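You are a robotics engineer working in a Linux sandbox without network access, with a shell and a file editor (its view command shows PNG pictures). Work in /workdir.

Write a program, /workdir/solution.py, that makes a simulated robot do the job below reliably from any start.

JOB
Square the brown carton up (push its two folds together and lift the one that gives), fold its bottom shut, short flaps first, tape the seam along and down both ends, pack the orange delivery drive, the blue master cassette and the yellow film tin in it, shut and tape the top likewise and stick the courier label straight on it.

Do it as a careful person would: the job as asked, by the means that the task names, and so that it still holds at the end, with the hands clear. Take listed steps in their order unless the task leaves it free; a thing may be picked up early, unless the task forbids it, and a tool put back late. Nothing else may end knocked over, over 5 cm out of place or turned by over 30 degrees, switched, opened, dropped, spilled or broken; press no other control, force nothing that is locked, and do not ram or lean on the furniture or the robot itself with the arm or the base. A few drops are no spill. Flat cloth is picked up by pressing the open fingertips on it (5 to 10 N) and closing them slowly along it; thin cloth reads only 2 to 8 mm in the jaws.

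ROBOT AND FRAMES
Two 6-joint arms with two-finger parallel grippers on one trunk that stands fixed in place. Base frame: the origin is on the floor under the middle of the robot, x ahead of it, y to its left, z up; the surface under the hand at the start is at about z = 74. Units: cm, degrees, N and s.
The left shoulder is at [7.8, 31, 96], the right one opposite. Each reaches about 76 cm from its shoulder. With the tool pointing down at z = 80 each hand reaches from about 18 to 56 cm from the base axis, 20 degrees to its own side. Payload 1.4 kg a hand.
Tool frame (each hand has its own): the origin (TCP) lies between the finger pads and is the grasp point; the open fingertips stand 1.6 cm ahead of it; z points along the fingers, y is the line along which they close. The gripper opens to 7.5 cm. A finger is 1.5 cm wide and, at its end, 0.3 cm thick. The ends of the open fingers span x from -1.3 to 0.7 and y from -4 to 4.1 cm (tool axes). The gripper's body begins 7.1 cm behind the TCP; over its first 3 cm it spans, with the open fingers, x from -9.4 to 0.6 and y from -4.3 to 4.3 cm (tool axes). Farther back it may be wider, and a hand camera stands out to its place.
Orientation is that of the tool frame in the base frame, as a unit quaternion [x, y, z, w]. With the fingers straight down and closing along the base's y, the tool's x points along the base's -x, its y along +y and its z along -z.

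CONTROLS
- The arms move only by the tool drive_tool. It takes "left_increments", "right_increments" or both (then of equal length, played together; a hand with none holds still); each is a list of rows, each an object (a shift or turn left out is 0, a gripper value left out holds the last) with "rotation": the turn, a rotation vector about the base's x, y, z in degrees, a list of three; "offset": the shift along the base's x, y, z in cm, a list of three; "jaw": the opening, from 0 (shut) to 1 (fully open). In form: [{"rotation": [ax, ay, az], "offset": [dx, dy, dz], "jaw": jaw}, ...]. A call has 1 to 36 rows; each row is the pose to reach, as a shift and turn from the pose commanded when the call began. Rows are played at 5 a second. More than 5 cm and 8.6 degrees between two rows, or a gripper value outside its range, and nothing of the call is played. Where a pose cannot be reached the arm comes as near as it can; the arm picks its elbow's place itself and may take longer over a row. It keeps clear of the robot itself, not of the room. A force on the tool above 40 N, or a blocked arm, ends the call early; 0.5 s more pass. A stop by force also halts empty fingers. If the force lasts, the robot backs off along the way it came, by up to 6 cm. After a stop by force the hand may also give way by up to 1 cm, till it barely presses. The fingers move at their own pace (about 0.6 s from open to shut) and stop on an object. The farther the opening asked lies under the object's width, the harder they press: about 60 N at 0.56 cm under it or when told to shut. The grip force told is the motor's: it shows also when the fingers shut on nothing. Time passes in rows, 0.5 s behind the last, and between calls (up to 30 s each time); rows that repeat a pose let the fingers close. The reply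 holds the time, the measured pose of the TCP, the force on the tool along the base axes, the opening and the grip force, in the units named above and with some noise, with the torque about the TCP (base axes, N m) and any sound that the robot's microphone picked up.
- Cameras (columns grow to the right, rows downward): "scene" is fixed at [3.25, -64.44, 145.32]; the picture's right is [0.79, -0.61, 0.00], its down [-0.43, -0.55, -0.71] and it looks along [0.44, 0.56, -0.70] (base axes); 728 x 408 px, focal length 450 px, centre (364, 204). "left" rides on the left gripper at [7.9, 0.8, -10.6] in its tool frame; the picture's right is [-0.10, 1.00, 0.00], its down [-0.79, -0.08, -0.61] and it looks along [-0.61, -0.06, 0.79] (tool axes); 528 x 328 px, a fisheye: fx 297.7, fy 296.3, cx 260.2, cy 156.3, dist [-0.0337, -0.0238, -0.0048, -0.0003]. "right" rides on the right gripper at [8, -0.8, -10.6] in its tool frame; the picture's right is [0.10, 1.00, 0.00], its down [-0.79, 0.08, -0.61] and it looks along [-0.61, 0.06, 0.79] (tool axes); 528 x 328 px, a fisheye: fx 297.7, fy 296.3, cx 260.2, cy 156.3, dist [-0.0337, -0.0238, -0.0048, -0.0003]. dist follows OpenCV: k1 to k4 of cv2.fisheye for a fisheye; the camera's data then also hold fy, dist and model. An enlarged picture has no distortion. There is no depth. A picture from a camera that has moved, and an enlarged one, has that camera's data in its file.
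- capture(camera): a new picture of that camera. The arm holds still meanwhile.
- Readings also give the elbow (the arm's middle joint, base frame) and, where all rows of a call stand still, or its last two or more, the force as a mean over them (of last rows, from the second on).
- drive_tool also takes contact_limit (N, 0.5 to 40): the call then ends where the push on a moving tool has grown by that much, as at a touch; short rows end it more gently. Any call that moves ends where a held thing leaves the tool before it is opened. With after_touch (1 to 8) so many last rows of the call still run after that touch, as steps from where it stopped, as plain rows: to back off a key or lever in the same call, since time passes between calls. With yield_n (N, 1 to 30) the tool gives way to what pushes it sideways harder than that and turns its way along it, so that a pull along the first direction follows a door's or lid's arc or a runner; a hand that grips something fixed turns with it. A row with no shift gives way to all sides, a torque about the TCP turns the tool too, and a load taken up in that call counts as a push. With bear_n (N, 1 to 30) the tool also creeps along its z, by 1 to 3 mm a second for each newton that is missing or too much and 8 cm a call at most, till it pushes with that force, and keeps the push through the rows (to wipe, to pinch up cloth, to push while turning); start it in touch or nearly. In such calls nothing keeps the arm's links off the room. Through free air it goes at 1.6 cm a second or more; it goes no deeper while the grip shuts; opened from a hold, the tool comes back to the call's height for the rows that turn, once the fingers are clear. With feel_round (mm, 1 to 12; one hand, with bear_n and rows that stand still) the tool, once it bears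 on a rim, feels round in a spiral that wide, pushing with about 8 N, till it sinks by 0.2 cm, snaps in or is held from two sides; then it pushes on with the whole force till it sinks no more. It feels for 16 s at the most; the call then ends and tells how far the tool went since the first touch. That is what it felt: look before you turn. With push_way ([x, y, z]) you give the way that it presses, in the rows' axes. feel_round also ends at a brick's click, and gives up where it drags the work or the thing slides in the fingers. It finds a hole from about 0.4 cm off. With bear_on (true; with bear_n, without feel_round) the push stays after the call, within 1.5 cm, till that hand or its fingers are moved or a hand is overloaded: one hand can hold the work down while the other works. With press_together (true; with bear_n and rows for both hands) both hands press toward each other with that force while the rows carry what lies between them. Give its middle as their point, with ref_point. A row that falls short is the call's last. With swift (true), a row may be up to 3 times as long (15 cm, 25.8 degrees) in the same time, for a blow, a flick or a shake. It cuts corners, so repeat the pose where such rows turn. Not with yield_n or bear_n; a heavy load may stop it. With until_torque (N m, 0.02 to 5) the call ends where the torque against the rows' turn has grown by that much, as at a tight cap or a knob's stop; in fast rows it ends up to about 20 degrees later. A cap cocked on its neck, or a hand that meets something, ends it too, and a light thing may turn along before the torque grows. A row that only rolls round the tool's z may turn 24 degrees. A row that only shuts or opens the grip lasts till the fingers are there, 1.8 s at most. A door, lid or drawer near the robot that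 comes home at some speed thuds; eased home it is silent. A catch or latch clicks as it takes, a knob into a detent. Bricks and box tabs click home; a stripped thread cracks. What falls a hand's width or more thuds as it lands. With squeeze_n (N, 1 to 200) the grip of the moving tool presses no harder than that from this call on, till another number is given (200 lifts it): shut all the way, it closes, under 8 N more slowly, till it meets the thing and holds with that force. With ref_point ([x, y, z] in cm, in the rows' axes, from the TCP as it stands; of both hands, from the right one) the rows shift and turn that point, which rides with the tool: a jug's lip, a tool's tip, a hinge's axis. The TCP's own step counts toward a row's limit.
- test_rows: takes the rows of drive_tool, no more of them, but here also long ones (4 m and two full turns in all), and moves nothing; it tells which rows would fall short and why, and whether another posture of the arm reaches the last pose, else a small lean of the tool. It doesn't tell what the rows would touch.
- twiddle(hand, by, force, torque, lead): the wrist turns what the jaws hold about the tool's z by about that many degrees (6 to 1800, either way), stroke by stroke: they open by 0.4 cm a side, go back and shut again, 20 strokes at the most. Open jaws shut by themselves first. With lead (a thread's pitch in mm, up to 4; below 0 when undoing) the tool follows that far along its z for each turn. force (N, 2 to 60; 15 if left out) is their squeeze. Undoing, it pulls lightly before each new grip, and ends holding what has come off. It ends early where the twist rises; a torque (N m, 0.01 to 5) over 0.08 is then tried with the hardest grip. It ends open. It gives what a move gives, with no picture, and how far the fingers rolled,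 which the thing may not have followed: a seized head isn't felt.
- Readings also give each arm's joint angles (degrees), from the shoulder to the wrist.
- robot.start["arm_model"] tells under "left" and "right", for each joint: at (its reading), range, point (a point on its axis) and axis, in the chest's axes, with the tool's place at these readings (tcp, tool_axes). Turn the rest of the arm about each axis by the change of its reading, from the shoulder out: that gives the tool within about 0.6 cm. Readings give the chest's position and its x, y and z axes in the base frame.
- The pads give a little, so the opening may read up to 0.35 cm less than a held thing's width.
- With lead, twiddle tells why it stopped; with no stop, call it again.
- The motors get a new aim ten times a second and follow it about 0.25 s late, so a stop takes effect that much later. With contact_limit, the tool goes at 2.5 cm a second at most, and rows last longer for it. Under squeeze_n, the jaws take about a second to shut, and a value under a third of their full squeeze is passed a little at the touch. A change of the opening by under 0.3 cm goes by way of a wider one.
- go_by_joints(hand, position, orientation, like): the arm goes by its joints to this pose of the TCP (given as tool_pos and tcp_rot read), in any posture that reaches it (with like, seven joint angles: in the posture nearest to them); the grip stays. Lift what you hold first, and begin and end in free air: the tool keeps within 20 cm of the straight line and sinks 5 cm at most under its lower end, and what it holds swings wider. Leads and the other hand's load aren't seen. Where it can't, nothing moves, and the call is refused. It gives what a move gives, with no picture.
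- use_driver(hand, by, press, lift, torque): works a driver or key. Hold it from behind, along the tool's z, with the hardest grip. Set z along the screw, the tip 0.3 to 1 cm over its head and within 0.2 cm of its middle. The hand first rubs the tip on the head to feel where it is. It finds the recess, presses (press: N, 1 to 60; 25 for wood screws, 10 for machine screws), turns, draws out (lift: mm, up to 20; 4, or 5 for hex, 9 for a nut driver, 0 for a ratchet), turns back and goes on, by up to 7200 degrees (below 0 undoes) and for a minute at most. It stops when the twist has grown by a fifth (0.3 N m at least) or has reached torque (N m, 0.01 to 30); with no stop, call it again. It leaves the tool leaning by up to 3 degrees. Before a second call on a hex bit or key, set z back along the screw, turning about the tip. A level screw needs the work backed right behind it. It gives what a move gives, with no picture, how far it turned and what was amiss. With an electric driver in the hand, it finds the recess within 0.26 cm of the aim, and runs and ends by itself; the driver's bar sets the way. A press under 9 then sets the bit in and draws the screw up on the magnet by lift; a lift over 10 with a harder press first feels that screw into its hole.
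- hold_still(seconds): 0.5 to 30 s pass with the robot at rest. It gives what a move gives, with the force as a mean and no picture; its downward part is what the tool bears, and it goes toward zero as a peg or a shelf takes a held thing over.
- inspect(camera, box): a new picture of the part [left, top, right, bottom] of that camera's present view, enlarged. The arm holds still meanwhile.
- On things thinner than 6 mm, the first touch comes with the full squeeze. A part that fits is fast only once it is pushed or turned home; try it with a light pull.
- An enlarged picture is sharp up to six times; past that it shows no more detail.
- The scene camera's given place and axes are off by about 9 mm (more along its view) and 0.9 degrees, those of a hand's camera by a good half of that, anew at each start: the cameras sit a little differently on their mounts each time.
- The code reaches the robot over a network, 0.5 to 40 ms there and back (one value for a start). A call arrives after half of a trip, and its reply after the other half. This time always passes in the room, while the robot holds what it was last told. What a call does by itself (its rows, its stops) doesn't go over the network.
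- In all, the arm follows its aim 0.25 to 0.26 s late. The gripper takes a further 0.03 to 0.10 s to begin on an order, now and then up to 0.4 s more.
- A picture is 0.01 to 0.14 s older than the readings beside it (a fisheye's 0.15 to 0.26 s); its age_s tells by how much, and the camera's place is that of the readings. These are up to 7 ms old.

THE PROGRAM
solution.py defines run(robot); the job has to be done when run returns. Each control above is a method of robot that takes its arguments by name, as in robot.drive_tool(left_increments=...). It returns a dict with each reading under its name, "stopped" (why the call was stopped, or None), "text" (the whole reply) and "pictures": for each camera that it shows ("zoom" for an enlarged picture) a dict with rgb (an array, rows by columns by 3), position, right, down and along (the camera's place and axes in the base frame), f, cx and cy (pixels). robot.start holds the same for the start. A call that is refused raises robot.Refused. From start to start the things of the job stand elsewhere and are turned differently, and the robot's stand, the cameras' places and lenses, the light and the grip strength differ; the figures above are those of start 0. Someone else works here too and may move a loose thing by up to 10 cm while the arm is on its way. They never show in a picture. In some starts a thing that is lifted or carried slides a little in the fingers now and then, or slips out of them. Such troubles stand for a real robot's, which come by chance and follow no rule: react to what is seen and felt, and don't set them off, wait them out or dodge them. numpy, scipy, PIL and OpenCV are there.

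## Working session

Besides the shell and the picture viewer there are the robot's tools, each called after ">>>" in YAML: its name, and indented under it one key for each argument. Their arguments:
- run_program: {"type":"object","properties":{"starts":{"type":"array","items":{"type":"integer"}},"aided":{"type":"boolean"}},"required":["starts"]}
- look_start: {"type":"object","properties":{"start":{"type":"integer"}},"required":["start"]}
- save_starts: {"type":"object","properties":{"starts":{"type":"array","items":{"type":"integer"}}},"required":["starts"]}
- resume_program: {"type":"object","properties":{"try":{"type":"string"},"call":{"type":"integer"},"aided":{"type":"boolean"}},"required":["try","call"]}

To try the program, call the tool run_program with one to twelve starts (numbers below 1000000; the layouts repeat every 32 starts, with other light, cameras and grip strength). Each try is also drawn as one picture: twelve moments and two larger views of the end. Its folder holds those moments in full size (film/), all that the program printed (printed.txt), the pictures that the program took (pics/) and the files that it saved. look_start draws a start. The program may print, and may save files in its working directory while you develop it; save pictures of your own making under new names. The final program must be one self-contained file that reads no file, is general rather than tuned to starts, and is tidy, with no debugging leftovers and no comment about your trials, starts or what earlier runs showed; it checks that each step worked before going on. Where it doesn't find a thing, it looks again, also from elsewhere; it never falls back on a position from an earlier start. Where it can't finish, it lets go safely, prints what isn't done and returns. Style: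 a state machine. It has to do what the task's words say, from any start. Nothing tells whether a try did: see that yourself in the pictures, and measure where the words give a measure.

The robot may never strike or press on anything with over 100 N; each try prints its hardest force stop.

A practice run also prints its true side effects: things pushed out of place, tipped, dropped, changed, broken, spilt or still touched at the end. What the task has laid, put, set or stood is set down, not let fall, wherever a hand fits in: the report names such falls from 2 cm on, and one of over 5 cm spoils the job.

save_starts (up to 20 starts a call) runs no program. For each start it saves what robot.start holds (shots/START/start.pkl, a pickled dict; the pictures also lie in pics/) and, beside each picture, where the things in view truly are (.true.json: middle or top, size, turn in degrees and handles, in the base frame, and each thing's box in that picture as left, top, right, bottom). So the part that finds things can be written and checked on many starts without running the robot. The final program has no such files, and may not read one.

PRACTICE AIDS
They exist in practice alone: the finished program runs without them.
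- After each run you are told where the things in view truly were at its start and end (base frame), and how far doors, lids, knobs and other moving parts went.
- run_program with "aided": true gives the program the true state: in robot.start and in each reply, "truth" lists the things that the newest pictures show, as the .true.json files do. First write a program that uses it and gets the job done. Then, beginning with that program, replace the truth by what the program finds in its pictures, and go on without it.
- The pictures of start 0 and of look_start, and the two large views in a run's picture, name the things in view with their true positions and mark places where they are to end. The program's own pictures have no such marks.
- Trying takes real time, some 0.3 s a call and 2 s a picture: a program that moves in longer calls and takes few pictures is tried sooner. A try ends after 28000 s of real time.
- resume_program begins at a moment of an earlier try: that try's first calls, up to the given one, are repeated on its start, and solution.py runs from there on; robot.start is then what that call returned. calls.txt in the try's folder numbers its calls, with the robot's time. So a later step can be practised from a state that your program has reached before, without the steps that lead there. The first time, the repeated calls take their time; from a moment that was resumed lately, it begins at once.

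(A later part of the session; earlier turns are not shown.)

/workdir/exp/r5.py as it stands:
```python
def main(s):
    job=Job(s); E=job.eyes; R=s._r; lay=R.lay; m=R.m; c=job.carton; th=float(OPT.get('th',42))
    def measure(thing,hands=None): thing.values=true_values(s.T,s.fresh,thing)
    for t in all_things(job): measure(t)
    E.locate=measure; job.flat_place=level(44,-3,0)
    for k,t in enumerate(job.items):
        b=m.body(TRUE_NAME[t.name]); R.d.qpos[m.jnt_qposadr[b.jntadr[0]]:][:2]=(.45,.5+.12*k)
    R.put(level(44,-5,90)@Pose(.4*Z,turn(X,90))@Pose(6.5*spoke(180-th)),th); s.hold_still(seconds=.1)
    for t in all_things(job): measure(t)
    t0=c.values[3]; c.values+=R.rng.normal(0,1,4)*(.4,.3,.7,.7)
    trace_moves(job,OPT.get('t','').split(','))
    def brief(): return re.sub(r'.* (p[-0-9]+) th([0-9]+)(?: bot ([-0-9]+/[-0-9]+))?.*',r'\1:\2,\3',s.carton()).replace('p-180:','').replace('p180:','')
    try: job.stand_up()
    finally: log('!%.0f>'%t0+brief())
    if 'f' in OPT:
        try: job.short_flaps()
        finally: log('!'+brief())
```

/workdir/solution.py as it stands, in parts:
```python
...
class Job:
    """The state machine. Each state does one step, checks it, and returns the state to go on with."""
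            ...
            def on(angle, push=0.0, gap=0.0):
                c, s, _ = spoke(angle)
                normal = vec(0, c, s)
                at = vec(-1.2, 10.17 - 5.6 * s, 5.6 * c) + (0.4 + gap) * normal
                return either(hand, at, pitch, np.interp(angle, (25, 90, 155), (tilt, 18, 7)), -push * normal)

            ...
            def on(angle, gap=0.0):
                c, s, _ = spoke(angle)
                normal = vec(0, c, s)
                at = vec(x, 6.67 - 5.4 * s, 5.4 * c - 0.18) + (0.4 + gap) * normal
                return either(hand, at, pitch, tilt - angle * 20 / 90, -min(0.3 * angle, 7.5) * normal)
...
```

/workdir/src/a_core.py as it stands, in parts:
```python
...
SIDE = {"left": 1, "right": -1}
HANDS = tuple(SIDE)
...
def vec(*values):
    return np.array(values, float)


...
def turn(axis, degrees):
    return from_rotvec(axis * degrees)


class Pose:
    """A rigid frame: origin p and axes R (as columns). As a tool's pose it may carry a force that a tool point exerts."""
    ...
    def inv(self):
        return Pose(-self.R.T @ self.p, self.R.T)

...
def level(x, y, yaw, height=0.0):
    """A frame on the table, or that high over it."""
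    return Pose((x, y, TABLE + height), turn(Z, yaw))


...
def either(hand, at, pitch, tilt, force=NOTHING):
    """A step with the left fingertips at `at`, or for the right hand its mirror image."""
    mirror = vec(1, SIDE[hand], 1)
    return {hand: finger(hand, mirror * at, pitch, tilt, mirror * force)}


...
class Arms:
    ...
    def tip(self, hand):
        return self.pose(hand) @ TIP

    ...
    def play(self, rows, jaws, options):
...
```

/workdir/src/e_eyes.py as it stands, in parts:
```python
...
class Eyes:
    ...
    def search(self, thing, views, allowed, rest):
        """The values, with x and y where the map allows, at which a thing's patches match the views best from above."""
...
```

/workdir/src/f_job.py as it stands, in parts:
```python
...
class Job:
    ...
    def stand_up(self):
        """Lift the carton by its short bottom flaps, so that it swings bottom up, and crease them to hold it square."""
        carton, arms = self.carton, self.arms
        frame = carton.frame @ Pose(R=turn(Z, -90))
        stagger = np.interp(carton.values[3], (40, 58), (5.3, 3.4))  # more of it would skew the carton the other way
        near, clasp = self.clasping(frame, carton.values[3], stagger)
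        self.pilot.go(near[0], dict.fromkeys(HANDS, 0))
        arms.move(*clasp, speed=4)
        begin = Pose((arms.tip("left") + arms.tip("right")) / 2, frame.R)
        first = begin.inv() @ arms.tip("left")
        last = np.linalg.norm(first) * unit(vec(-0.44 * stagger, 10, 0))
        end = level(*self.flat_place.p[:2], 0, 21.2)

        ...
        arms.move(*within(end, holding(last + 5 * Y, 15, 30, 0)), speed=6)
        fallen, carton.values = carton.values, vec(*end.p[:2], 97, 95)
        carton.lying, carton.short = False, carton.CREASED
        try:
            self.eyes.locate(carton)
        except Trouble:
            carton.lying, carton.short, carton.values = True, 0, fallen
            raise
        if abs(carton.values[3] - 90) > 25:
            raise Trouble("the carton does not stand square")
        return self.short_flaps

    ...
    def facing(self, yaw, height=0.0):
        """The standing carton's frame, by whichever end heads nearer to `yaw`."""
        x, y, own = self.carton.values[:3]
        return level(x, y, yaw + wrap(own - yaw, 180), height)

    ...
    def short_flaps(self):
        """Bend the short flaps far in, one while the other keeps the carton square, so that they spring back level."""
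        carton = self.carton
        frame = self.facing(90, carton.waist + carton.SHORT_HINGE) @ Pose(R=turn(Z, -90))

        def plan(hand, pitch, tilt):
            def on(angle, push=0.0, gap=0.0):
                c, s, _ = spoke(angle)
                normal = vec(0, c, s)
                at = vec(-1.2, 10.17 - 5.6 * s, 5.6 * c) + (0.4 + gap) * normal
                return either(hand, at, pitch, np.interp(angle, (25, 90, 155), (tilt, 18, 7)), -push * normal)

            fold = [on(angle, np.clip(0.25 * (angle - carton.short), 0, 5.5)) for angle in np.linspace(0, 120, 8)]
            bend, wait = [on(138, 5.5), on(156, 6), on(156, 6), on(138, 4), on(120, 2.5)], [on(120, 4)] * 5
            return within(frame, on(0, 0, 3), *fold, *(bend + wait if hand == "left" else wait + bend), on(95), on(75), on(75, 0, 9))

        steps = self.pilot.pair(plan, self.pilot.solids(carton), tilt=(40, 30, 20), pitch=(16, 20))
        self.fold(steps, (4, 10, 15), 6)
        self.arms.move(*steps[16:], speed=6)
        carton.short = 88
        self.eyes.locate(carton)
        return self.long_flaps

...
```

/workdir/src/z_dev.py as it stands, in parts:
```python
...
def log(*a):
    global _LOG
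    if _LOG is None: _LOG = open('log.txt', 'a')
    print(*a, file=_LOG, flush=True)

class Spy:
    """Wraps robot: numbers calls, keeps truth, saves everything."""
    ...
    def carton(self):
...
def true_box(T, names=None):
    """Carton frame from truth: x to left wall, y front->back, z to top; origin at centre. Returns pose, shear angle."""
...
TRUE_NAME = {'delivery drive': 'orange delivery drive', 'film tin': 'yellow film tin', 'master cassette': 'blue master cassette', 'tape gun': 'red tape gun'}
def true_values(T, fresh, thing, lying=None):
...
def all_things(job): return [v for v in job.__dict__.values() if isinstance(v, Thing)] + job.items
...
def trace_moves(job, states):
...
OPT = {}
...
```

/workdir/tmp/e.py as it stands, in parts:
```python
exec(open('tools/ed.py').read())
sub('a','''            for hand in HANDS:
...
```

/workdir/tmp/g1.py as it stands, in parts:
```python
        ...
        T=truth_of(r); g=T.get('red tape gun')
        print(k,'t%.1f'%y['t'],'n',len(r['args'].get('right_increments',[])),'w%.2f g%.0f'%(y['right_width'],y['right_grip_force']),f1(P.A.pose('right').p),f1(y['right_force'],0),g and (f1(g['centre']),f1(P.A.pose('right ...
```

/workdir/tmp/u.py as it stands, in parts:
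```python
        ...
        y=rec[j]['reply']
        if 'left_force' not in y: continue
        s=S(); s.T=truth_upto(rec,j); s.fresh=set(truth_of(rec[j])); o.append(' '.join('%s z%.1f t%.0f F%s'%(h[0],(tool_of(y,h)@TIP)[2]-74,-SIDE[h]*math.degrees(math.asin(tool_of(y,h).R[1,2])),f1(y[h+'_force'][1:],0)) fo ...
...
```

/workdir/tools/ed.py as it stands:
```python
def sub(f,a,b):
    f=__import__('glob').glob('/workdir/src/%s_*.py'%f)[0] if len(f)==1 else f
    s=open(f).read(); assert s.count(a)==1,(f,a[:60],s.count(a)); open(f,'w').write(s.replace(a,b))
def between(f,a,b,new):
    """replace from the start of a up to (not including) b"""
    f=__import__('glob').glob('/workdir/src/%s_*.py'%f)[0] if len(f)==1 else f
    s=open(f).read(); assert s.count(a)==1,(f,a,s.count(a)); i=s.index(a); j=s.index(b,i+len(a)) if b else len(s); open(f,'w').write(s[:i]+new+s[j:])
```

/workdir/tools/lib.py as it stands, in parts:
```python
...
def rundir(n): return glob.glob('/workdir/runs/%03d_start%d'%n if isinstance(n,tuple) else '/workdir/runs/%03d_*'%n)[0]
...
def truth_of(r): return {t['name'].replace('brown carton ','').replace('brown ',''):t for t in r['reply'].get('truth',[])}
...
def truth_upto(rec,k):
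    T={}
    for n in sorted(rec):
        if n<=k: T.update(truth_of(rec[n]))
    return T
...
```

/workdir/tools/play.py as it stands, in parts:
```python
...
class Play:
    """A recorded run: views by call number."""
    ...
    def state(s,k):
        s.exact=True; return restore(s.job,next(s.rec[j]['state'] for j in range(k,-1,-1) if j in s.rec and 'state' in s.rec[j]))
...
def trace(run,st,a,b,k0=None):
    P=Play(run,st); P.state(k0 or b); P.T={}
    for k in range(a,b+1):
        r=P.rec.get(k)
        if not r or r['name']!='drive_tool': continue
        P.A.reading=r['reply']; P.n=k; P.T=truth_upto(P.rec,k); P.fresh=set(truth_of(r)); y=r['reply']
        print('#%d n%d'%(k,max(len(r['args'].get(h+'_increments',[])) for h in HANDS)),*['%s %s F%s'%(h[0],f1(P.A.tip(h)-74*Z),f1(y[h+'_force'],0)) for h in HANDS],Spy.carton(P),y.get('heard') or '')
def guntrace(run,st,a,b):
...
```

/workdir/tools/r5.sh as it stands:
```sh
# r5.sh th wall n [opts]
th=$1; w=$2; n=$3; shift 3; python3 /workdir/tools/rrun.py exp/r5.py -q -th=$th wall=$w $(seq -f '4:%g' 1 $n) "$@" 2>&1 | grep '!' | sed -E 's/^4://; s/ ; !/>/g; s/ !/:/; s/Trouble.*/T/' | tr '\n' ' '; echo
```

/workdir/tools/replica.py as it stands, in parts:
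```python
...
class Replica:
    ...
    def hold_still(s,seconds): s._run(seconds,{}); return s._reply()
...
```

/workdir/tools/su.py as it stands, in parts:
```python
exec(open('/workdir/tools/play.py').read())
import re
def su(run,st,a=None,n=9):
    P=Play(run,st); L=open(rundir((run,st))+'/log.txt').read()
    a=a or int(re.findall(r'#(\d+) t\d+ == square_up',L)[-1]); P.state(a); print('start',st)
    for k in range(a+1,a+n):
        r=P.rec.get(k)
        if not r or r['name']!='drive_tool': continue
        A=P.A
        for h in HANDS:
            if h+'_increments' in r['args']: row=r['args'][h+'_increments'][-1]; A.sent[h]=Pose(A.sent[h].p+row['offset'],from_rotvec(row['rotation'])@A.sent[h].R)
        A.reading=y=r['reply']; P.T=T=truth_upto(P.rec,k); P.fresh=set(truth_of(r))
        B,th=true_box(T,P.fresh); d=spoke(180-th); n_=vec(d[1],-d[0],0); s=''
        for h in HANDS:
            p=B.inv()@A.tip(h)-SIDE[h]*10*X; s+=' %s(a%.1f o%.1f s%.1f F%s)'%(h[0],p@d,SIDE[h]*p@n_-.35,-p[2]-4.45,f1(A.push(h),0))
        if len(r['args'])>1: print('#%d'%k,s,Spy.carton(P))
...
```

```bash
cd /workdir; cat tools/su.py | head -20; cat > tmp/t2.py <<'E'
exec(open('/workdir/tools/play.py').read())
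import sys
run=int(sys.argv[1])
for st in map(int,sys.argv[2:]):
    P=Play(run,st); txt=open(rundir((run,st))+'/log.txt').read(); m=re.search(r'#(\d+) t\d+ == stand_up',txt)
    if not m: continue
    k=int(m[1]); P.state(k); out=[]
    js=[j for j in range(k-16,k) if P.rec[j]['name']=='drive_tool' and all(h+'_increments' in P.rec[j]['args'] for h in HANDS)]
    for j in js[-4:]:
        r=P.rec[j]; P.A.reading=r['reply']; y=r['reply']; P.n=j; P.T=truth_upto(P.rec,j); P.fresh=set(truth_of(r)); B,th=true_box(P.T,P.fresh)
        l,rr=(B.inv()@P.A.tip(h) for h in HANDS)
        out.append('y%.1f/%.1f z%.1f/%.1f F%.0f '%(l[1],rr[1],-l[2],-rr[2],(y['left_force'][1]-y['right_force'][1])/2)*(j!=js[-1])+re.sub(r'box ([0-9.]+),.* (p[-0-9]+) th([0-9]+)(?: bot ([-0-9?]+/[-0-9]+))?.*',r'x\1 \2 th\3 \4',Spy.carton(P)))
    print(st,' | '.join(out))
E
python3 tmp/t2.py 79 12 13 15 16 17 18 19 20 21 39 42;  python3 tmp/t2.py 76 32 33 36 37 38 39 40
```

```text
exec(open('/workdir/tools/play.py').read())
import re
def su(run,st,a=None,n=9):
    P=Play(run,st); L=open(rundir((run,st))+'/log.txt').read()
    a=a or int(re.findall(r'#(\d+) t\d+ == square_up',L)[-1]); P.state(a); print('start',st)
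    for k in range(a+1,a+n):
        r=P.rec.get(k)
        if not r or r['name']!='drive_tool': continue
        A=P.A
        for h in HANDS:
            if h+'_increments' in r['args']: row=r['args'][h+'_increments'][-1]; A.sent[h]=Pose(A.sent[h].p+row['offset'],from_rotvec(row['rotation'])@A.sent[h].R)
        A.reading=y=r['reply']; P.T=T=truth_upto(P.rec,k); P.fresh=set(truth_of(r))
        B,th=true_box(T,P.fresh); d=spoke(180-th); n_=vec(d[1],-d[0],0); s=''
        for h in HANDS:
            p=B.inv()@A.tip(h)-SIDE[h]*10*X; s+=' %s(a%.1f o%.1f s%.1f F%s)'%(h[0],p@d,SIDE[h]*p@n_-.35,-p[2]-4.45,f1(A.push(h),0))
        if len(r['args'])>1: print('#%d'%k,s,Spy.carton(P))
if __name__=='__main__':
  for k in ((68,4),(68,9),(68,10),(58,5),(58,11)): su(*k)
12 y-1.1/3.5 z7.0/8.1 F2 x44.2 p90 th98 5/5 | y-0.4/3.6 z6.9/8.9 F3 x39.0 p180 th96 5/8 | y-3.0/5.3 z4.1/5.1 F3 x42.2 p180 th135 3/5 | x41.2 p-180 th88 1/4
13 y-0.9/3.3 z8.9/7.3 F2 x44.5 p90 th95 4/5 | y-1.9/3.9 z7.1/8.8 F2 x39.2 p-179 th92 5/7 | y-1.7/3.2 z6.4/7.4 F8 x44.2 p-180 th104 36/48 | x42.4 p180 th79 15/22
15 y-1.3/3.6 z7.4/9.7 F3 x44.2 p90 th93 4/4 | y-0.4/2.0 z7.7/8.6 F2 x40.4 p169 th89 5/6 | y-0.2/1.8 z5.4/6.0 F2 x42.9 p180 th93 72/70 | x42.3 p180 th83 34/38
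16 y-1.2/3.5 z6.4/7.9 F3 x43.8 p90 th102 8/10 | y0.7/4.4 z6.7/9.1 F3 x39.6 p170 th108 9/12 | y1.2/2.8 z6.5/7.9 F9 x43.6 p-179 th121 22/46 | x40.4 p180 th81 8/21
17 y-1.0/3.4 z8.4/7.8 F1 x42.6 p90 th96 5/4 | y-1.3/3.5 z7.3/8.9 F3 x37.3 p-179 th93 5/8 | y-1.1/2.8 z6.6/7.4 F7 x41.9 p-180 th105 33/48 | x40.4 p180 th79 13/23
18 y-0.7/3.3 z8.3/8.9 F3 x45.1 p90 th94 5/5 | y-1.2/2.0 z7.4/8.5 F2 x39.3 p180 th92 5/7 | y-1.0/1.5 z6.5/6.9 F7 x44.1 p-180 th102 41/51 | x42.5 p-180 th80 18/25
19 y-1.4/3.4 z8.3/7.3 F1 x44.4 p90 th97 5/5 | y-1.9/4.2 z7.0/8.6 F2 x39.4 p-178 th96 5/7 | y-4.1/6.1 z3.3/4.9 F3 x42.4 p-180 th134 5/4 | x41.6 p180 th88 1/4
20 y-1.3/3.6 z6.7/8.4 F1 x44.6 p90 th99 5/6 | y-0.6/4.0 z7.2/9.1 F3 x39.5 p178 th100 5/10 | y-2.8/5.4 z3.7/4.8 F4 x42.4 p-180 th135 5/4 | x41.5 p-180 th89 1/3
21 y-1.2/3.8 z7.7/9.4 F2 x44.4 p90 th98 4/4 | y-0.8/2.0 z7.2/9.0 F2 x38.4 p-176 th94 5/7 | y-0.3/3.8 z6.5/5.0 F6 x43.0 p180 th123 24/8 | x40.5 p180 th80 9/8
39 y-1.3/3.9 z8.2/9.4 F2 x45.2 p90 th94 5/4 | y-1.1/1.9 z7.5/8.8 F2 x39.0 p-179 th91 5/6 | y-0.6/1.3 z6.7/7.9 F7 x44.5 p-179 th110 36/33 | x43.0 p180 th74 15/13
42 y-1.0/3.2 z7.5/9.7 F2 x40.4 p90 th94 5/5 | y-0.4/1.2 z7.5/9.0 F2 x34.4 p-172 th89 5/7 | y-0.3/1.3 z5.2/6.0 F2 x39.2 p-180 th93 74/78 | x38.6 p180 th84 36/43
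32 y-0.7/3.4 z7.0/8.6 F3 x42.6 p90 th91 5/5 | y1.1/2.0 z8.4/7.9 F2 x36.8 p-180 th83 7/6 | y1.3/1.9 z5.0/5.9 F2 x40.0 p180 th93 85/72 | x39.9 p-180 th86 54/34
33 y-1.2/3.2 z6.5/7.9 F3 x42.4 p90 th91 6/6 | y0.7/3.3 z8.3/7.8 F3 x36.5 p-177 th85 7/6 | y0.8/3.2 z4.9/5.3 F2 x40.3 p-180 th93 85/79 | x40.0 p180 th85 52/38
36 y0.1/3.4 z8.5/8.7 F3 x44.5 p90 th89 7/7 | y0.2/1.9 z8.9/8.0 F2 x40.3 p171 th79 8/7 | y0.1/2.1 z6.4/6.3 F2 x42.3 p-180 th86 71/63 | x42.1 p180 th81 37/29
37 y-1.1/3.5 z8.2/8.5 F3 x44.7 p90 th91 5/6 | y-0.6/2.3 z8.3/8.0 F2 x38.6 p-177 th83 7/6 | y-0.5/2.2 z5.4/5.8 F0 x42.6 p180 th93 77/76 | x42.4 p180 th84 47/36
38 y-0.8/3.6 z8.1/9.6 F3 x44.9 p90 th90 6/5 | y-0.3/1.1 z8.7/8.0 F3 x39.0 p-178 th83 8/5 | y-0.1/1.0 z5.8/6.1 F2 x42.8 p180 th93 74/67 | x42.8 p180 th83 42/31
39 y-1.5/3.5 z8.1/9.5 F3 x44.5 p90 th90 5/6 | y-1.2/1.2 z8.1/8.1 F3 x39.0 p-176 th84 6/6 | y-1.0/1.2 z5.5/5.9 F2 x43.2 p180 th93 75/73 | x42.6 p180 th83 44/35
40 y-0.4/3.7 z8.1/8.4 F3 x46.8 p90 th89 6/8 | y-0.3/2.7 z7.8/8.1 F3 x41.3 p178 th83 7/7 | y-0.1/2.6 z5.5/6.0 F1 x44.5 p-180 th93 73/72 | x44.1 p180 th84 43/35
```

```bash
cd /workdir; python3 - <<'E'
exec(open('tools/ed.py').read())
sub('f','''        frame = self.facing(90, carton.waist + carton.SHORT_HINGE) @ Pose(R=turn(Z, -90))
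''','''        frame = self.facing(90, carton.waist + carton.SHORT_HINGE) @ Pose(R=turn(Z, -90))
        stagger = np.interp(carton.values[3], (60, 85, 95, 120), (-SG, 0, 0, SG))  # staggered fingertips push the carton square
''')
sub('f','''                at = vec(-1.2, 10.17 - 5.6 * s, 5.6 * c) + (0.4 + gap) * normal
''','''                aside = stagger / 2 * np.interp(angle, (45, 85), (1, 0))
                at = vec(-1.2 - SIDE[hand] * aside, 10.17 - 5.6 * s, 5.6 * c) + (0.4 + gap) * normal
''')
sub('f','on(0, 0, 3), *fold','on(0, 0, 3 + abs(stagger) / 3), *fold')
sub('f','abs(carton.values[3] - 90) > 25','abs(carton.values[3] - 90) > 42')
sub('f','(40, 58), (5.3, 3.4))','(40, 56), (5.2, 3.0))')
sub('exp/r5.py','def main(s):\n','def main(s):\n    global SG; SG=float(OPT.get("sg",4))\n')
open('exp/r6.py','w').write('''def main(s):
    global SG; SG=float(OPT.get("sg",4))
    job=Job(s); E=job.eyes; R=s._r; lay=R.lay; m=R.m; c=job.carton; th=float(OPT.get('th',42))
    def measure(thing,hands=None): thing.values=true_values(s.T,s.fresh,thing)
    for t in all_things(job): measure(t)
    E.locate=measure; job.flat_place=level(44,-3,0)
    for k,t in enumerate(job.items):
        b=m.body(TRUE_NAME[t.name]); R.d.qpos[m.jnt_qposadr[b.jntadr[0]]:][:2]=(.45,.5+.12*k)
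    R.put(level(43,-3,90+(90-th)*.5,11.47)@Pose(R=turn(X,180)),th); s.hold_still(seconds=.1); c.lying=False; c.short=c.CREASED
    for t in all_things(job): measure(t)
    t0=c.values[3]; c.values+=R.rng.normal(0,1,4)*(.4,.3,1,2)
    trace_moves(job,OPT.get('t','').split(','))
    def brief(): return re.sub(r'.* (p[-0-9]+) th([0-9]+)(?: bot ([-0-9]+/[-0-9]+))?.*',r'\\1:\\2,\\3',s.carton()).replace('p-180:','').replace('p180:','')
    try: job.short_flaps()
    finally: log('!'+brief())
''')
E
sed 's/r5.py/r6.py/' tools/r5.sh > tools/r6.sh; for sg in 0 3 5; do for th in 58 70 88; do echo -n "sg $sg th $th: "; bash tools/r6.sh $th .33 8 -sg=$sg; done; done
```

```text
sg 0 th 58: 1:49, 2:50, 3:50, 4:50, 5:50, 6:49, 7:51, 8:48, 
sg 0 th 70: 1:81,11/28> T 2:87,81/89 3:80,7/27> T 4:80,3/26> T 5:65,0/10> T 6:79,3/26> T 7:69,0/13> T 8:87,80/58> T 
sg 0 th 88: 1:88,89/87 2:89,89/88 3:89,86/86 4:89,89/87 5:88,86/86 6:89,89/88 7:88,87/82 8:90,89/80 
sg 3 th 58: 1:49,> T 2:49, 3:51, 4:50, 5:51, 6:49, 7:51, 8:48, 
sg 3 th 70: 1:87,86/89 2:87,79/52> T 3:87,71/84 4:63,0/6> T 5:79,2/24> T 6:79,4/26> T 7:63,0/5> T 8:87,86/86 
sg 3 th 88: 1:88,89/87 2:88,89/88 3:89,86/86 4:89,89/87 5:88,86/86 6:89,89/88 7:88,87/82 8:90,89/80 
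sg 5 th 58: 1:49, 2:49, 3:51,> T 4:51, 5:51, 6:49, 7:51, 8:49, 
sg 5 th 70: 1:87,88/89 2:87,77/87 3:87,71/86 4:76,2/22> T 5:87,75/51> T 6:78,24/17> T 7:86,58/37> T 8:87,87/86 
sg 5 th 88: 1:88,89/87 2:88,89/88 3:89,86/86 4:89,89/87 5:88,86/86 6:89,89/88 7:88,87/82 8:90,89/80 
```

```bash
cd /workdir; python3 tools/rrun.py exp/r6.py -th=70 wall=.33 4:4 4:6 -sg=5 -t=fold 2>&1 | cut -c1-230;  python3 tools/rrun.py exp/r6.py -th=58 wall=.33 4:4 -sg=5 -t=fold 2>&1 | cut -c1-230; grep -n "def true_values" -A22 src/z_dev.py | cut -c1-220
```

```text
== 4:4 mu 1.05 tor 0.000952 fr 0.974 crease 1.04 mass 0.07 wall 0.33 mut 0.411
#4 t6 fold L[9.2,-1.0,2.5] F-9,2,-8 w-0.1| R[-7.2,0.4,4.1] F7,-2,-8 w-0.1|  box 42.6,-3.7,85.4 y27 r-0 p180 th68 bot 21/31/-5/-10
  #5 HIT left bottom flap|left_body 17.8
#5 t8 fold L[10.5,-2.5,-2.1] F-3,-3,-19 w-0.1| R[-6.1,-0.1,2.8] F2,-5,-20 w-0.1|  box 43.5,-3.2,85.4 y30 r-0 p-180 th67 bot 16/51/-4/-25 top 0/-1/-9/10
  #6 HIT left bottom flap|left_body 13.6
#6 t13 fold L[15.3,-3.0,5.1] F1,0,1 w-0.1| R[-13.0,2.4,5.1] F0,0,0 w-0.1|  box 42.2,-4.5,85.4 y26 r-0 p-180 th76 bot 2/22/0/-3
!76,2/22
! Trouble('a flap did not fold') ['fold:552']
== 4:6 mu 1.02 tor 0.000507 fr 0.708 crease 0.937 mass 0.07 wall 0.33 mut 0.483
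#4 t6 fold L[8.5,0.1,2.9] F-8,2,-7 w-0.1| R[-6.9,0.9,4.0] F6,-2,-7 w-0.1|  box 42.5,-3.5,85.4 y26 r-0 p180 th69 bot 24/29/-7/-9
  #5 HIT right bottom flap|right_body 3.3
#5 t8 fold L[7.4,-0.1,1.6] F-5,-6,-28 w-0.1| R[-10.0,3.9,-2.7] F8,-1,-6 w-0.1|  box 44.2,-3.0,85.2 y23 r-0 p-179 th76 bot 53/17/-15/-1 top 0/-1/-9/19
  #6 HIT right bottom flap|right_body 1.8
#6 t13 fold L[-14.1,2.3,5.1] F-0,-0,0 w-0.1| R[14.3,-4.9,5.1] F-0,-0,0 w-0.1|  box 42.5,-2.7,85.4 y30 r-0 p180 th78 bot 24/17/-2/-1 top 0/0/0/1
!78,24/17
! Trouble('a flap did not fold') ['fold:552']
== 4:4 mu 1.05 tor 0.000952 fr 0.974 crease 1.04 mass 0.07 wall 0.33 mut 0.411
#4 t6 fold L[-7.7,3.5,2.0] F0,-0,-0 w-0.1| R[0.2,-5.0,1.7] F0,0,0 w-0.1|  box 44.8,-2.9,85.5 y82 r-0 p-179 th42
  #5 HIT left bottom flap|left_body 16.3, front bottom flap|right_body 3.8
#5 t9 fold L[-6.5,5.5,-2.4] F3,3,-16 w-0.1| R[-2.1,-7.5,-3.8] F1,0,-2 w-0.1|  box 45.7,-2.6,85.4 y86 r-0 p-180 th44 bot 2/0/0/0 top 0/0/0/3
  #6 HIT left bottom flap|left_body 12.8, front bottom flap|right_body 12.8
#6 t10 fold L[-6.3,5.1,-2.4] F1,0,-8 w-0.1| R[-1.1,-10.8,-6.4] F0,-0,-0 w-0.1|  box 45.9,-3.0,85.4 y87 r-0 p-180 th41 bot 2/0/0/0 top 0/0/1/-1
  #7 HIT left bottom flap|left_body 8.8, front bottom flap|right_body 2.1
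!51,
94:def true_values(T, fresh, thing, lying=None):
95-    if thing.name == 'carton':
96-        try: B, th = true_box(T, fresh); assert len([n for n in fresh if 'flap' in n or 'wall' in n]) > 3
97-        except Exception: B, th = true_box(T)
98-        if thing.lying if lying is None else lying: return vec(*(B @ (-6.5 * spoke(180 - th)))[:2], heading(B.R[:, 0]), th)
99-        return vec(*B.p[:2], heading(B.R[:, 0]), th if B.R[2, 2] > 0 else 180 - th)
100-    if thing.name == 'label feeder':
101-        t = T.setdefault('label0', T['courier label']); return vec(*t['centre'][:2], t['yaw'] + 90)
102-    t = T[TRUE_NAME[thing.name]]; p = np.array(t['centre'], float)
103-    if thing.name == 'tape gun': p = p + turn(Z, t['yaw']) @ vec(3.4, .85, 0)
104-    return vec(*p[:2], t.get('yaw', 0))
105-
106-def status(job, tag=''):
107-    A = job.arms; s = A.robot; t = '#%d t%.0f %s ' % (s.n, A.reading['t'], tag)
108-    try: B, th = true_box(s.T, s.fresh)
109-    except Exception: B = Pose()
110-    if abs(B.R[2, 2]) > 0.97: B = Pose(B.p + 4.98 * Z, turn(Z, wrap(heading(B.R[:, 0]) - 30, 180) + 30))
111-    for h in HANDS:
112-        gun = A.load[h][0] > 3; pt = Gun.TAPING_HOLD.inv() @ Gun.ROLLER if gun else TIP; p = B.inv() @ (A.pose(h) @ pt)
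113-        if np.linalg.norm(p) < 25: t += '%s[%s] F%s w%.1f| ' % (h[0].upper(), f1(p), f1(B.R.T @ A.push(h, pt), 1 if gun else 0), A.width(h))
114-        if gun and 'red tape gun' in s.fresh:
115-            t += '%s ' % (A.reading.get('heard') or ''); g = s.T['red tape gun']; c = np.array(g['centre']); E = A.pose(h) @ Gun.TAPING_HOLD.inv()
116-            R = Rotation.align_vectors([unit(c - g['handles'][0])], [E.R @ unit(vec(9.35, 1.75, 0))])[0].as_matrix() @ E.R
```

```bash
cd /workdir; python3 - <<'E'
exec(open('tools/ed.py').read())
between('f','                aside = stagger / 2','            fold = [on(angle, np.clip','''                aside = SIDE[hand] * stagger / 2 * np.interp(angle, (45, 85), (1, 0)) * X
                at = vec(-1.2, 10.17 - 5.6 * s, 5.6 * c) + (0.4 + gap) * normal - aside
                return either(hand, at, pitch, np.interp(angle, (0, 30, 90, 155), (tilt + 20, tilt, 18, 7)), push * (aside / 10 - normal))

''')
E
for sg in 0 2 4; do for th in 62 70 76 88; do echo -n "sg $sg th $th: "; bash tools/r6.sh $th .33 8 -sg=$sg; done; done; grep -n "mu\b\|'mu'" tools/replica.py | cut -c1-400 | tail -3
```

```text
sg 0 th 62: 1:52, 2:53, 3:54, 4:54, 5:54, 6:52, 7:55, 8:53, 
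sg 0 th 70: 1:87,86/89 2:87,78/90 3:87,85/84 4:87,77/62> T 5:87,85/87 6:81,8/27> T 7:81,9/28> T 8:87,89/87 
sg 0 th 76: 1:87,89/87 2:87,88/88 3:87,85/86 4:87,89/86 5:87,85/86 6:87,89/88 7:87,88/82 8:87,89/72 
sg 0 th 88: 1:88,89/87 2:89,89/89 3:88,86/86 4:89,89/87 5:88,86/86 6:89,89/88 7:88,86/82 8:89,89/79 
sg 2 th 62: 1:53,> T 2:53, 3:87,70/87 4:55, 5:55, 6:52, 7:55, 8:53, 
sg 2 th 70: 1:87,89/87 2:87,87/89 3:87,87/86 4:87,89/85 5:87,87/85 6:87,79/88 7:87,89/79 8:87,89/87 
sg 2 th 76: 1:87,89/87 2:87,89/88 3:87,87/86 4:87,89/85 5:87,86/86 6:87,89/88 7:87,89/81 8:87,89/74 
sg 2 th 88: 1:87,89/87 2:89,89/88 3:88,86/86 4:89,89/87 5:88,86/86 6:89,89/88 7:88,86/82 8:89,89/79 
sg 4 th 62: 1:53, 2:53, 3:56, 4:54, 5:55, 6:53, 7:55, 8:53, 
sg 4 th 70: 1:87,89/88 2:87,89/88 3:87,87/86 4:87,90/84 5:87,87/82 6:86,58/49> T 7:87,89/78 8:87,88/84 
sg 4 th 76: 1:87,89/87 2:87,89/88 3:87,87/86 4:87,89/84 5:87,87/84 6:87,89/88 7:87,88/80 8:87,89/83 
sg 4 th 88: 1:87,89/87 2:89,89/88 3:88,86/86 4:89,89/87 5:88,86/86 6:89,89/88 7:88,86/82 8:89,89/79 
13:        s.P=P=dict(dict(mu=U(0.9,1.4),tor=U(0.0005,0.0015),fr=U(0.7,1.6),crease=U(0.85,1.2),mass=0.07,wall=.45,mut=U(0.35,0.5)),**P)
32:                body+='<body gravcomp="1"><inertial pos="0 0 -.04" mass=".08" diaginertia="1e-4 1e-4 1e-4"/><joint name="%sf%s" type="slide" axis="0 %d 0" range="0 .0375" armature="2" damping="150"/>'%(h,nm,sg)+''.join('<geom type="mesh" mesh="f%s%d" %s priority="1" condim="4" friction="%g %g 0.0001"/>'%(nm,k,n('finger'+nm+str(k)),0.28,0.0002) for k in(0,1))+box((-.3,sg*.135,0.1),(.75,.165,1.5)
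```

```bash
cd /workdir; python3 - <<'E'
exec(open('tools/ed.py').read())
sub('f','(60, 85, 95, 120), (-SG, 0, 0, SG))','(60, 85, 95, 120), (-3, 0, 0, 3))')
sub('f','(tilt + 20, tilt, 18, 7)','(tilt + 20 * (not carton.floored), tilt, 18, 7)')
sub('f','''                return either(hand, at, pitch, np.interp(angle, (0, 30, 90, 155), (tilt + 20 * (not carton.floored), tilt, 18, 7)), push * (aside / 10 - normal))
''','''                tilts = (tilt if carton.floored else tilt + 20, tilt, 18, 7)
                return either(hand, at, pitch, np.interp(angle, (0, 28, 90, 155), tilts), push * (aside / 10 - normal))
''')
sub('f','abs(carton.values[3] - 90) > 42','abs(carton.values[3] - 90) > 30')
E
for th in 44 50 56; do bash tools/r5.sh $th .33 16 -f=1; done
```

```text
1:41>83,42/38>87,90/88 2:41>81,35/30>87,88/89 3:41>79,24/28>87,86/86 4:41>72,3/3>87,90/86 5:41>81,26/32>87,87/87 6:41>82,36/25>87,90/89 7:41>71,0/6>75,0/24> T 8:41>78,23/25>87,90/80 9:41>80,27/29>87,89/87 10:41>72,17/6>87,90/88 11:41>81,39/17>81,39/17 12:41>82,34/32>87,88/87 13:41>77,16/23>87,89/88 14:41>82,40/31>87,90/88 15:41>56,> T 16:41>79,33/4>78,32/4 
1:47>83,39/38>87,90/88 2:48>82,37/29>87,87/89 3:48>80,27/32>87,87/86 4:48>78,21/27 ; ROOM -0.4 short_flaps.plan {'hand': 'left', 'tilt': 40, 'pitch': 20}>87,90/87 5:48>79,27/26>87,86/88 6:48>81,34/25>87,90/89 7:48>79,24/29 ; ROOM -4.1 short_flaps.plan {'hand': 'left', 'tilt': 40, 'pitch': 20} ; #13 stopped: force stop left q[25. 53. 22. 76. 76. 22.]>87,88/72> T 8:47>74,18/16>87,90/79 9:48>81,30/30>87,89/87 10:48>81,34/26>87,86/88 11:48>80,36/17>87,78/90 12:48>81,33/29>87,88/87 13:47>82,33/33>87,89/88 14:47>82,36/28>87,90/88 15:48>68,15/12 ; ROOM -0.0 short_flaps.plan {'hand': 'right', 'tilt': 30, 'pitch': 20}>87,87/78 16:48>79,32/3>77,31/3> T 
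1:54>83,39/37>87,90/89 2:54>83,38/27>87,87/89 3:54>80,28/27 ; ROOM -0.2 short_flaps.plan {'hand': 'right', 'tilt': 40, 'pitch': 20}>87,86/85 4:54>79,24/26>87,90/87 5:54>82,33/32>87,86/88 6:54>81,32/25>87,90/88 7:54>80,26/31>87,87/72 8:54>72,13/12>87,90/79 9:54>82,33/32>87,89/87 10:54>81,32/26>87,86/87 11:54>82,34/29>87,79/90 12:54>83,36/36>87,88/87 13:54>82,32/31>87,88/87 14:54>83,40/30>87,89/88 15:54>73,20/0>87,85/66> T 16:54>80,31/0>87,79/88 
```

```bash
cd /workdir; python3 tools/rrun.py exp/r5.py -th=44 wall=.33 4:11 4:16 4:7 -f=1 -t=fold 2>&1 | cut -c1-200;  python3 tools/rrun.py exp/r5.py -th=50 wall=.33 4:7 -f=1 -t=stand_up 2>&1 | cut -c1-200
```

```text
== 4:11 mu 0.936 tor 0.000513 fr 1.29 crease 1.11 mass 0.07 wall 0.33 mut 0.423
!41>81,39/17
#10 t26 fold L[1.4,2.2,2.0] F0,-0,-0 w-0.1| R[-9.5,1.7,2.8] F1,-0,-2 w-0.1|  box 45.2,2.1,85.4 y6 r-0 p-180 th81 bot 38/19/-4/0
  #11 HIT left bottom flap|left_body 10.5
#11 t28 fold L[2.7,0.9,-5.7] F-1,-1,-10 w-0.1| R[-15.0,0.7,-6.1] F0,-0,-0 w-0.1|  box 44.5,5.6,87.0 y2 r-10 p-179 th85 bot 54/17/-3/0 top 0/0/1/0
  #12 HIT left bottom flap|left_body 8.4
#12 t30 fold L[0.7,1.5,-3.5] F-0,-1,-4 w-0.1| R[-16.6,1.1,-6.6] F-0,-0,-1 w-0.1|  box 44.8,3.6,85.6 y4 r-1 p-180 th83 bot 46/17/-3/0
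  #13 HIT left bottom flap|left_body 4.1
!81,39/17
== 4:16 mu 1.36 tor 0.00124 fr 1.1 crease 1.15 mass 0.07 wall 0.33 mut 0.374
!41>79,33/4
#10 t26 fold L[1.2,2.7,2.1] F0,-0,-0 w-0.1| R[-9.6,2.5,2.4] F1,-0,-1 w-0.1|  box 44.1,2.1,85.4 y12 r-0 p180 th77 bot 33/5/-5/0
  #11 HIT left bottom flap|left_body 14.6, right bottom flap|right_body 3.5, front bottom flap|left_stalk 7.3
#11 t28 fold L[2.8,1.9,-6.2] F1,-2,-9 w-0.1| R[-14.1,0.9,-5.5] F0,0,-1 w-0.1|  box 43.1,4.6,87.0 y8 r-9 p-180 th79 bot 33/4/-4/0
  #12 HIT front bottom flap|left_stalk 3.3, left bottom flap|left_body 1.8
#12 t30 fold L[0.6,2.2,-4.4] F-0,0,-1 w-0.1| R[-17.3,2.4,-6.3] F-0,-0,-1 w-0.1|  box 43.6,4.1,85.4 y11 r-0 p-180 th78 bot 32/4/-5/0
  #13 HIT left bottom flap|left_body 0.5
!78,32/4
== 4:7 mu 1.09 tor 0.00137 fr 1.32 crease 1.14 mass 0.07 wall 0.33 mut 0.415
!41>71,0/6
#10 t26 fold L[9.2,-2.8,2.5] F-9,3,-6 w-0.1| R[-7.0,-0.4,4.0] F8,-2,-9 w-0.1|  box 41.0,-4.0,85.4 y13 r-0 p180 th65 bot 13/32/-3/-13 top 0/0/1/0
  #11 HIT left bottom flap|left_body 17.5
#11 t28 fold L[10.0,-3.8,-1.9] F-2,-3,-18 w-0.1| R[-6.0,-1.2,2.6] F4,-6,-22 w-0.1|  box 41.8,-3.7,85.4 y16 r-0 p-180 th63 bot 16/53/-5/-32 top 0/-2/-9/10
  #12 HIT left bottom flap|left_body 14.0
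#12 t32 fold L[14.7,-4.2,5.1] F1,0,0 w-0.1| R[-12.3,3.0,5.1] F-1,1,1 w-0.1|  box 40.9,-4.6,85.4 y19 r-0 p-180 th75 bot 0/24/0/-4
!75,0/24
! Trouble('a flap did not fold') ['fold:552']
== 4:7 mu 1.09 tor 0.00137 fr 1.32 crease 1.14 mass 0.07 wall 0.33 mut 0.415
#4 t11 stand L[10.7,-0.3,-7.5] F-5,-1,0 w-0.1| R[-9.5,3.2,-7.8] F2,0,-1 w-0.1|  box 44.1,-5.2,80.9 y-4 r-0 p90 th93 bot 4/5/0/0
#5 t15 stand L[10.6,-0.5,-7.1] F-3,1,-1 w-0.1| R[-9.8,3.0,-7.3] F5,-1,0 w-0.1|  box 43.3,-3.0,90.0 y3 r4 p147 th87 bot 5/7/0/0
#6 t19 stand L[8.7,-0.5,-6.4] F-8,-4,11 w-0.1| R[-7.2,2.9,-5.7] F6,-4,12 w-0.1|  box 47.6,-3.4,86.6 y-1 r0 p159 th92 bot 53/62/0/-2 top 0/0/11/0
#7 t21 stand L[16.3,11.9,4.4] F1,0,2 w-0.1| R[-13.3,7.1,4.4] F-1,0,2 w-0.1|  box 53.3,-4.8,85.4 y-2 r-0 p-180 th79 bot 24/29/-2/-3
!48>79,24/29
  ROOM -4.1 short_flaps.plan {'hand': 'left', 'tilt': 40, 'pitch': 20}
  #12 HIT front bottom flap|right_body 2.1
  #13 stopped: force stop left q[25. 53. 22. 76. 76. 22.]
  #13 STOP row 13 F[-41.  15. -27.] {('table', 'gun_heel'), ('table', 'gun_nose'), ('table', 'gun_plate')}
  #13 HIT front bottom flap|right_body 0.8
!87,88/72
! Trouble('force stop left q[25. 53. 22. 76. 76. 22.]') ['move:162', 'move:286', 'play:301']
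```

```bash
cd /workdir && ls && wc -l src/* && cat tools/build.py && cat tools/r5.sh tools/r6.sh
```

```text
exp
log.txt
old
pics
runs
shots
solution.py
src
start0
tmp
tools
   313 src/a_core.py
   147 src/b_things.py
   166 src/c_pilot.py
   213 src/d_camera.py
   245 src/e_eyes.py
   907 src/f_job.py
   214 src/z_dev.py
  2205 total
import sys,glob
# build.py exp/file.py [run call]
src=''.join(open(f).read()+'\n\n' for f in sorted(glob.glob('/workdir/src/*.py')))
OPT={a[1:].split('=')[0]:a.split('=')[1] for a in sys.argv if a[0]=='-'}; sys.argv=[a for a in sys.argv if a[0]!='-']
res=(int(sys.argv[2].split(':')[0]),int(sys.argv[3]),(sys.argv[2]+':*').split(':')[1]) if len(sys.argv)>3 else None
src+='\nREPLICA=False\nRESUME=%r\nOPT=%r\n'%(res,OPT)+open(sys.argv[1]).read()+'''

def run(robot):
    s = Spy(robot, RESUME)
    try: main(s)
    except Exception:
        import traceback, sys; log('!', repr(sys.exc_info()[1]), ['%s:%d' % (f.name, f.lineno) for f in traceback.extract_tb(sys.exc_info()[2])[2:]])
    finally: s.save()
'''
open('/workdir/solution.py','w').write(src); compile(src,'solution.py','exec')
# r5.sh th wall n [opts]
th=$1; w=$2; n=$3; shift 3; python3 /workdir/tools/rrun.py exp/r5.py -q -th=$th wall=$w $(seq -f '4:%g' 1 $n) "$@" 2>&1 | grep '!' | sed -E 's/^4://; s/ ; !/>/g; s/ !/:/; s/Trouble.*/T/' | tr '\n' ' '; echo
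# r5.sh th wall n [opts]
th=$1; w=$2; n=$3; shift 3; python3 /workdir/tools/rrun.py exp/r6.py -q -th=$th wall=$w $(seq -f '4:%g' 1 $n) "$@" 2>&1 | grep '!' | sed -E 's/^4://; s/ ; !/>/g; s/ !/:/; s/Trouble.*/T/' | tr '\n' ' '; echo
```

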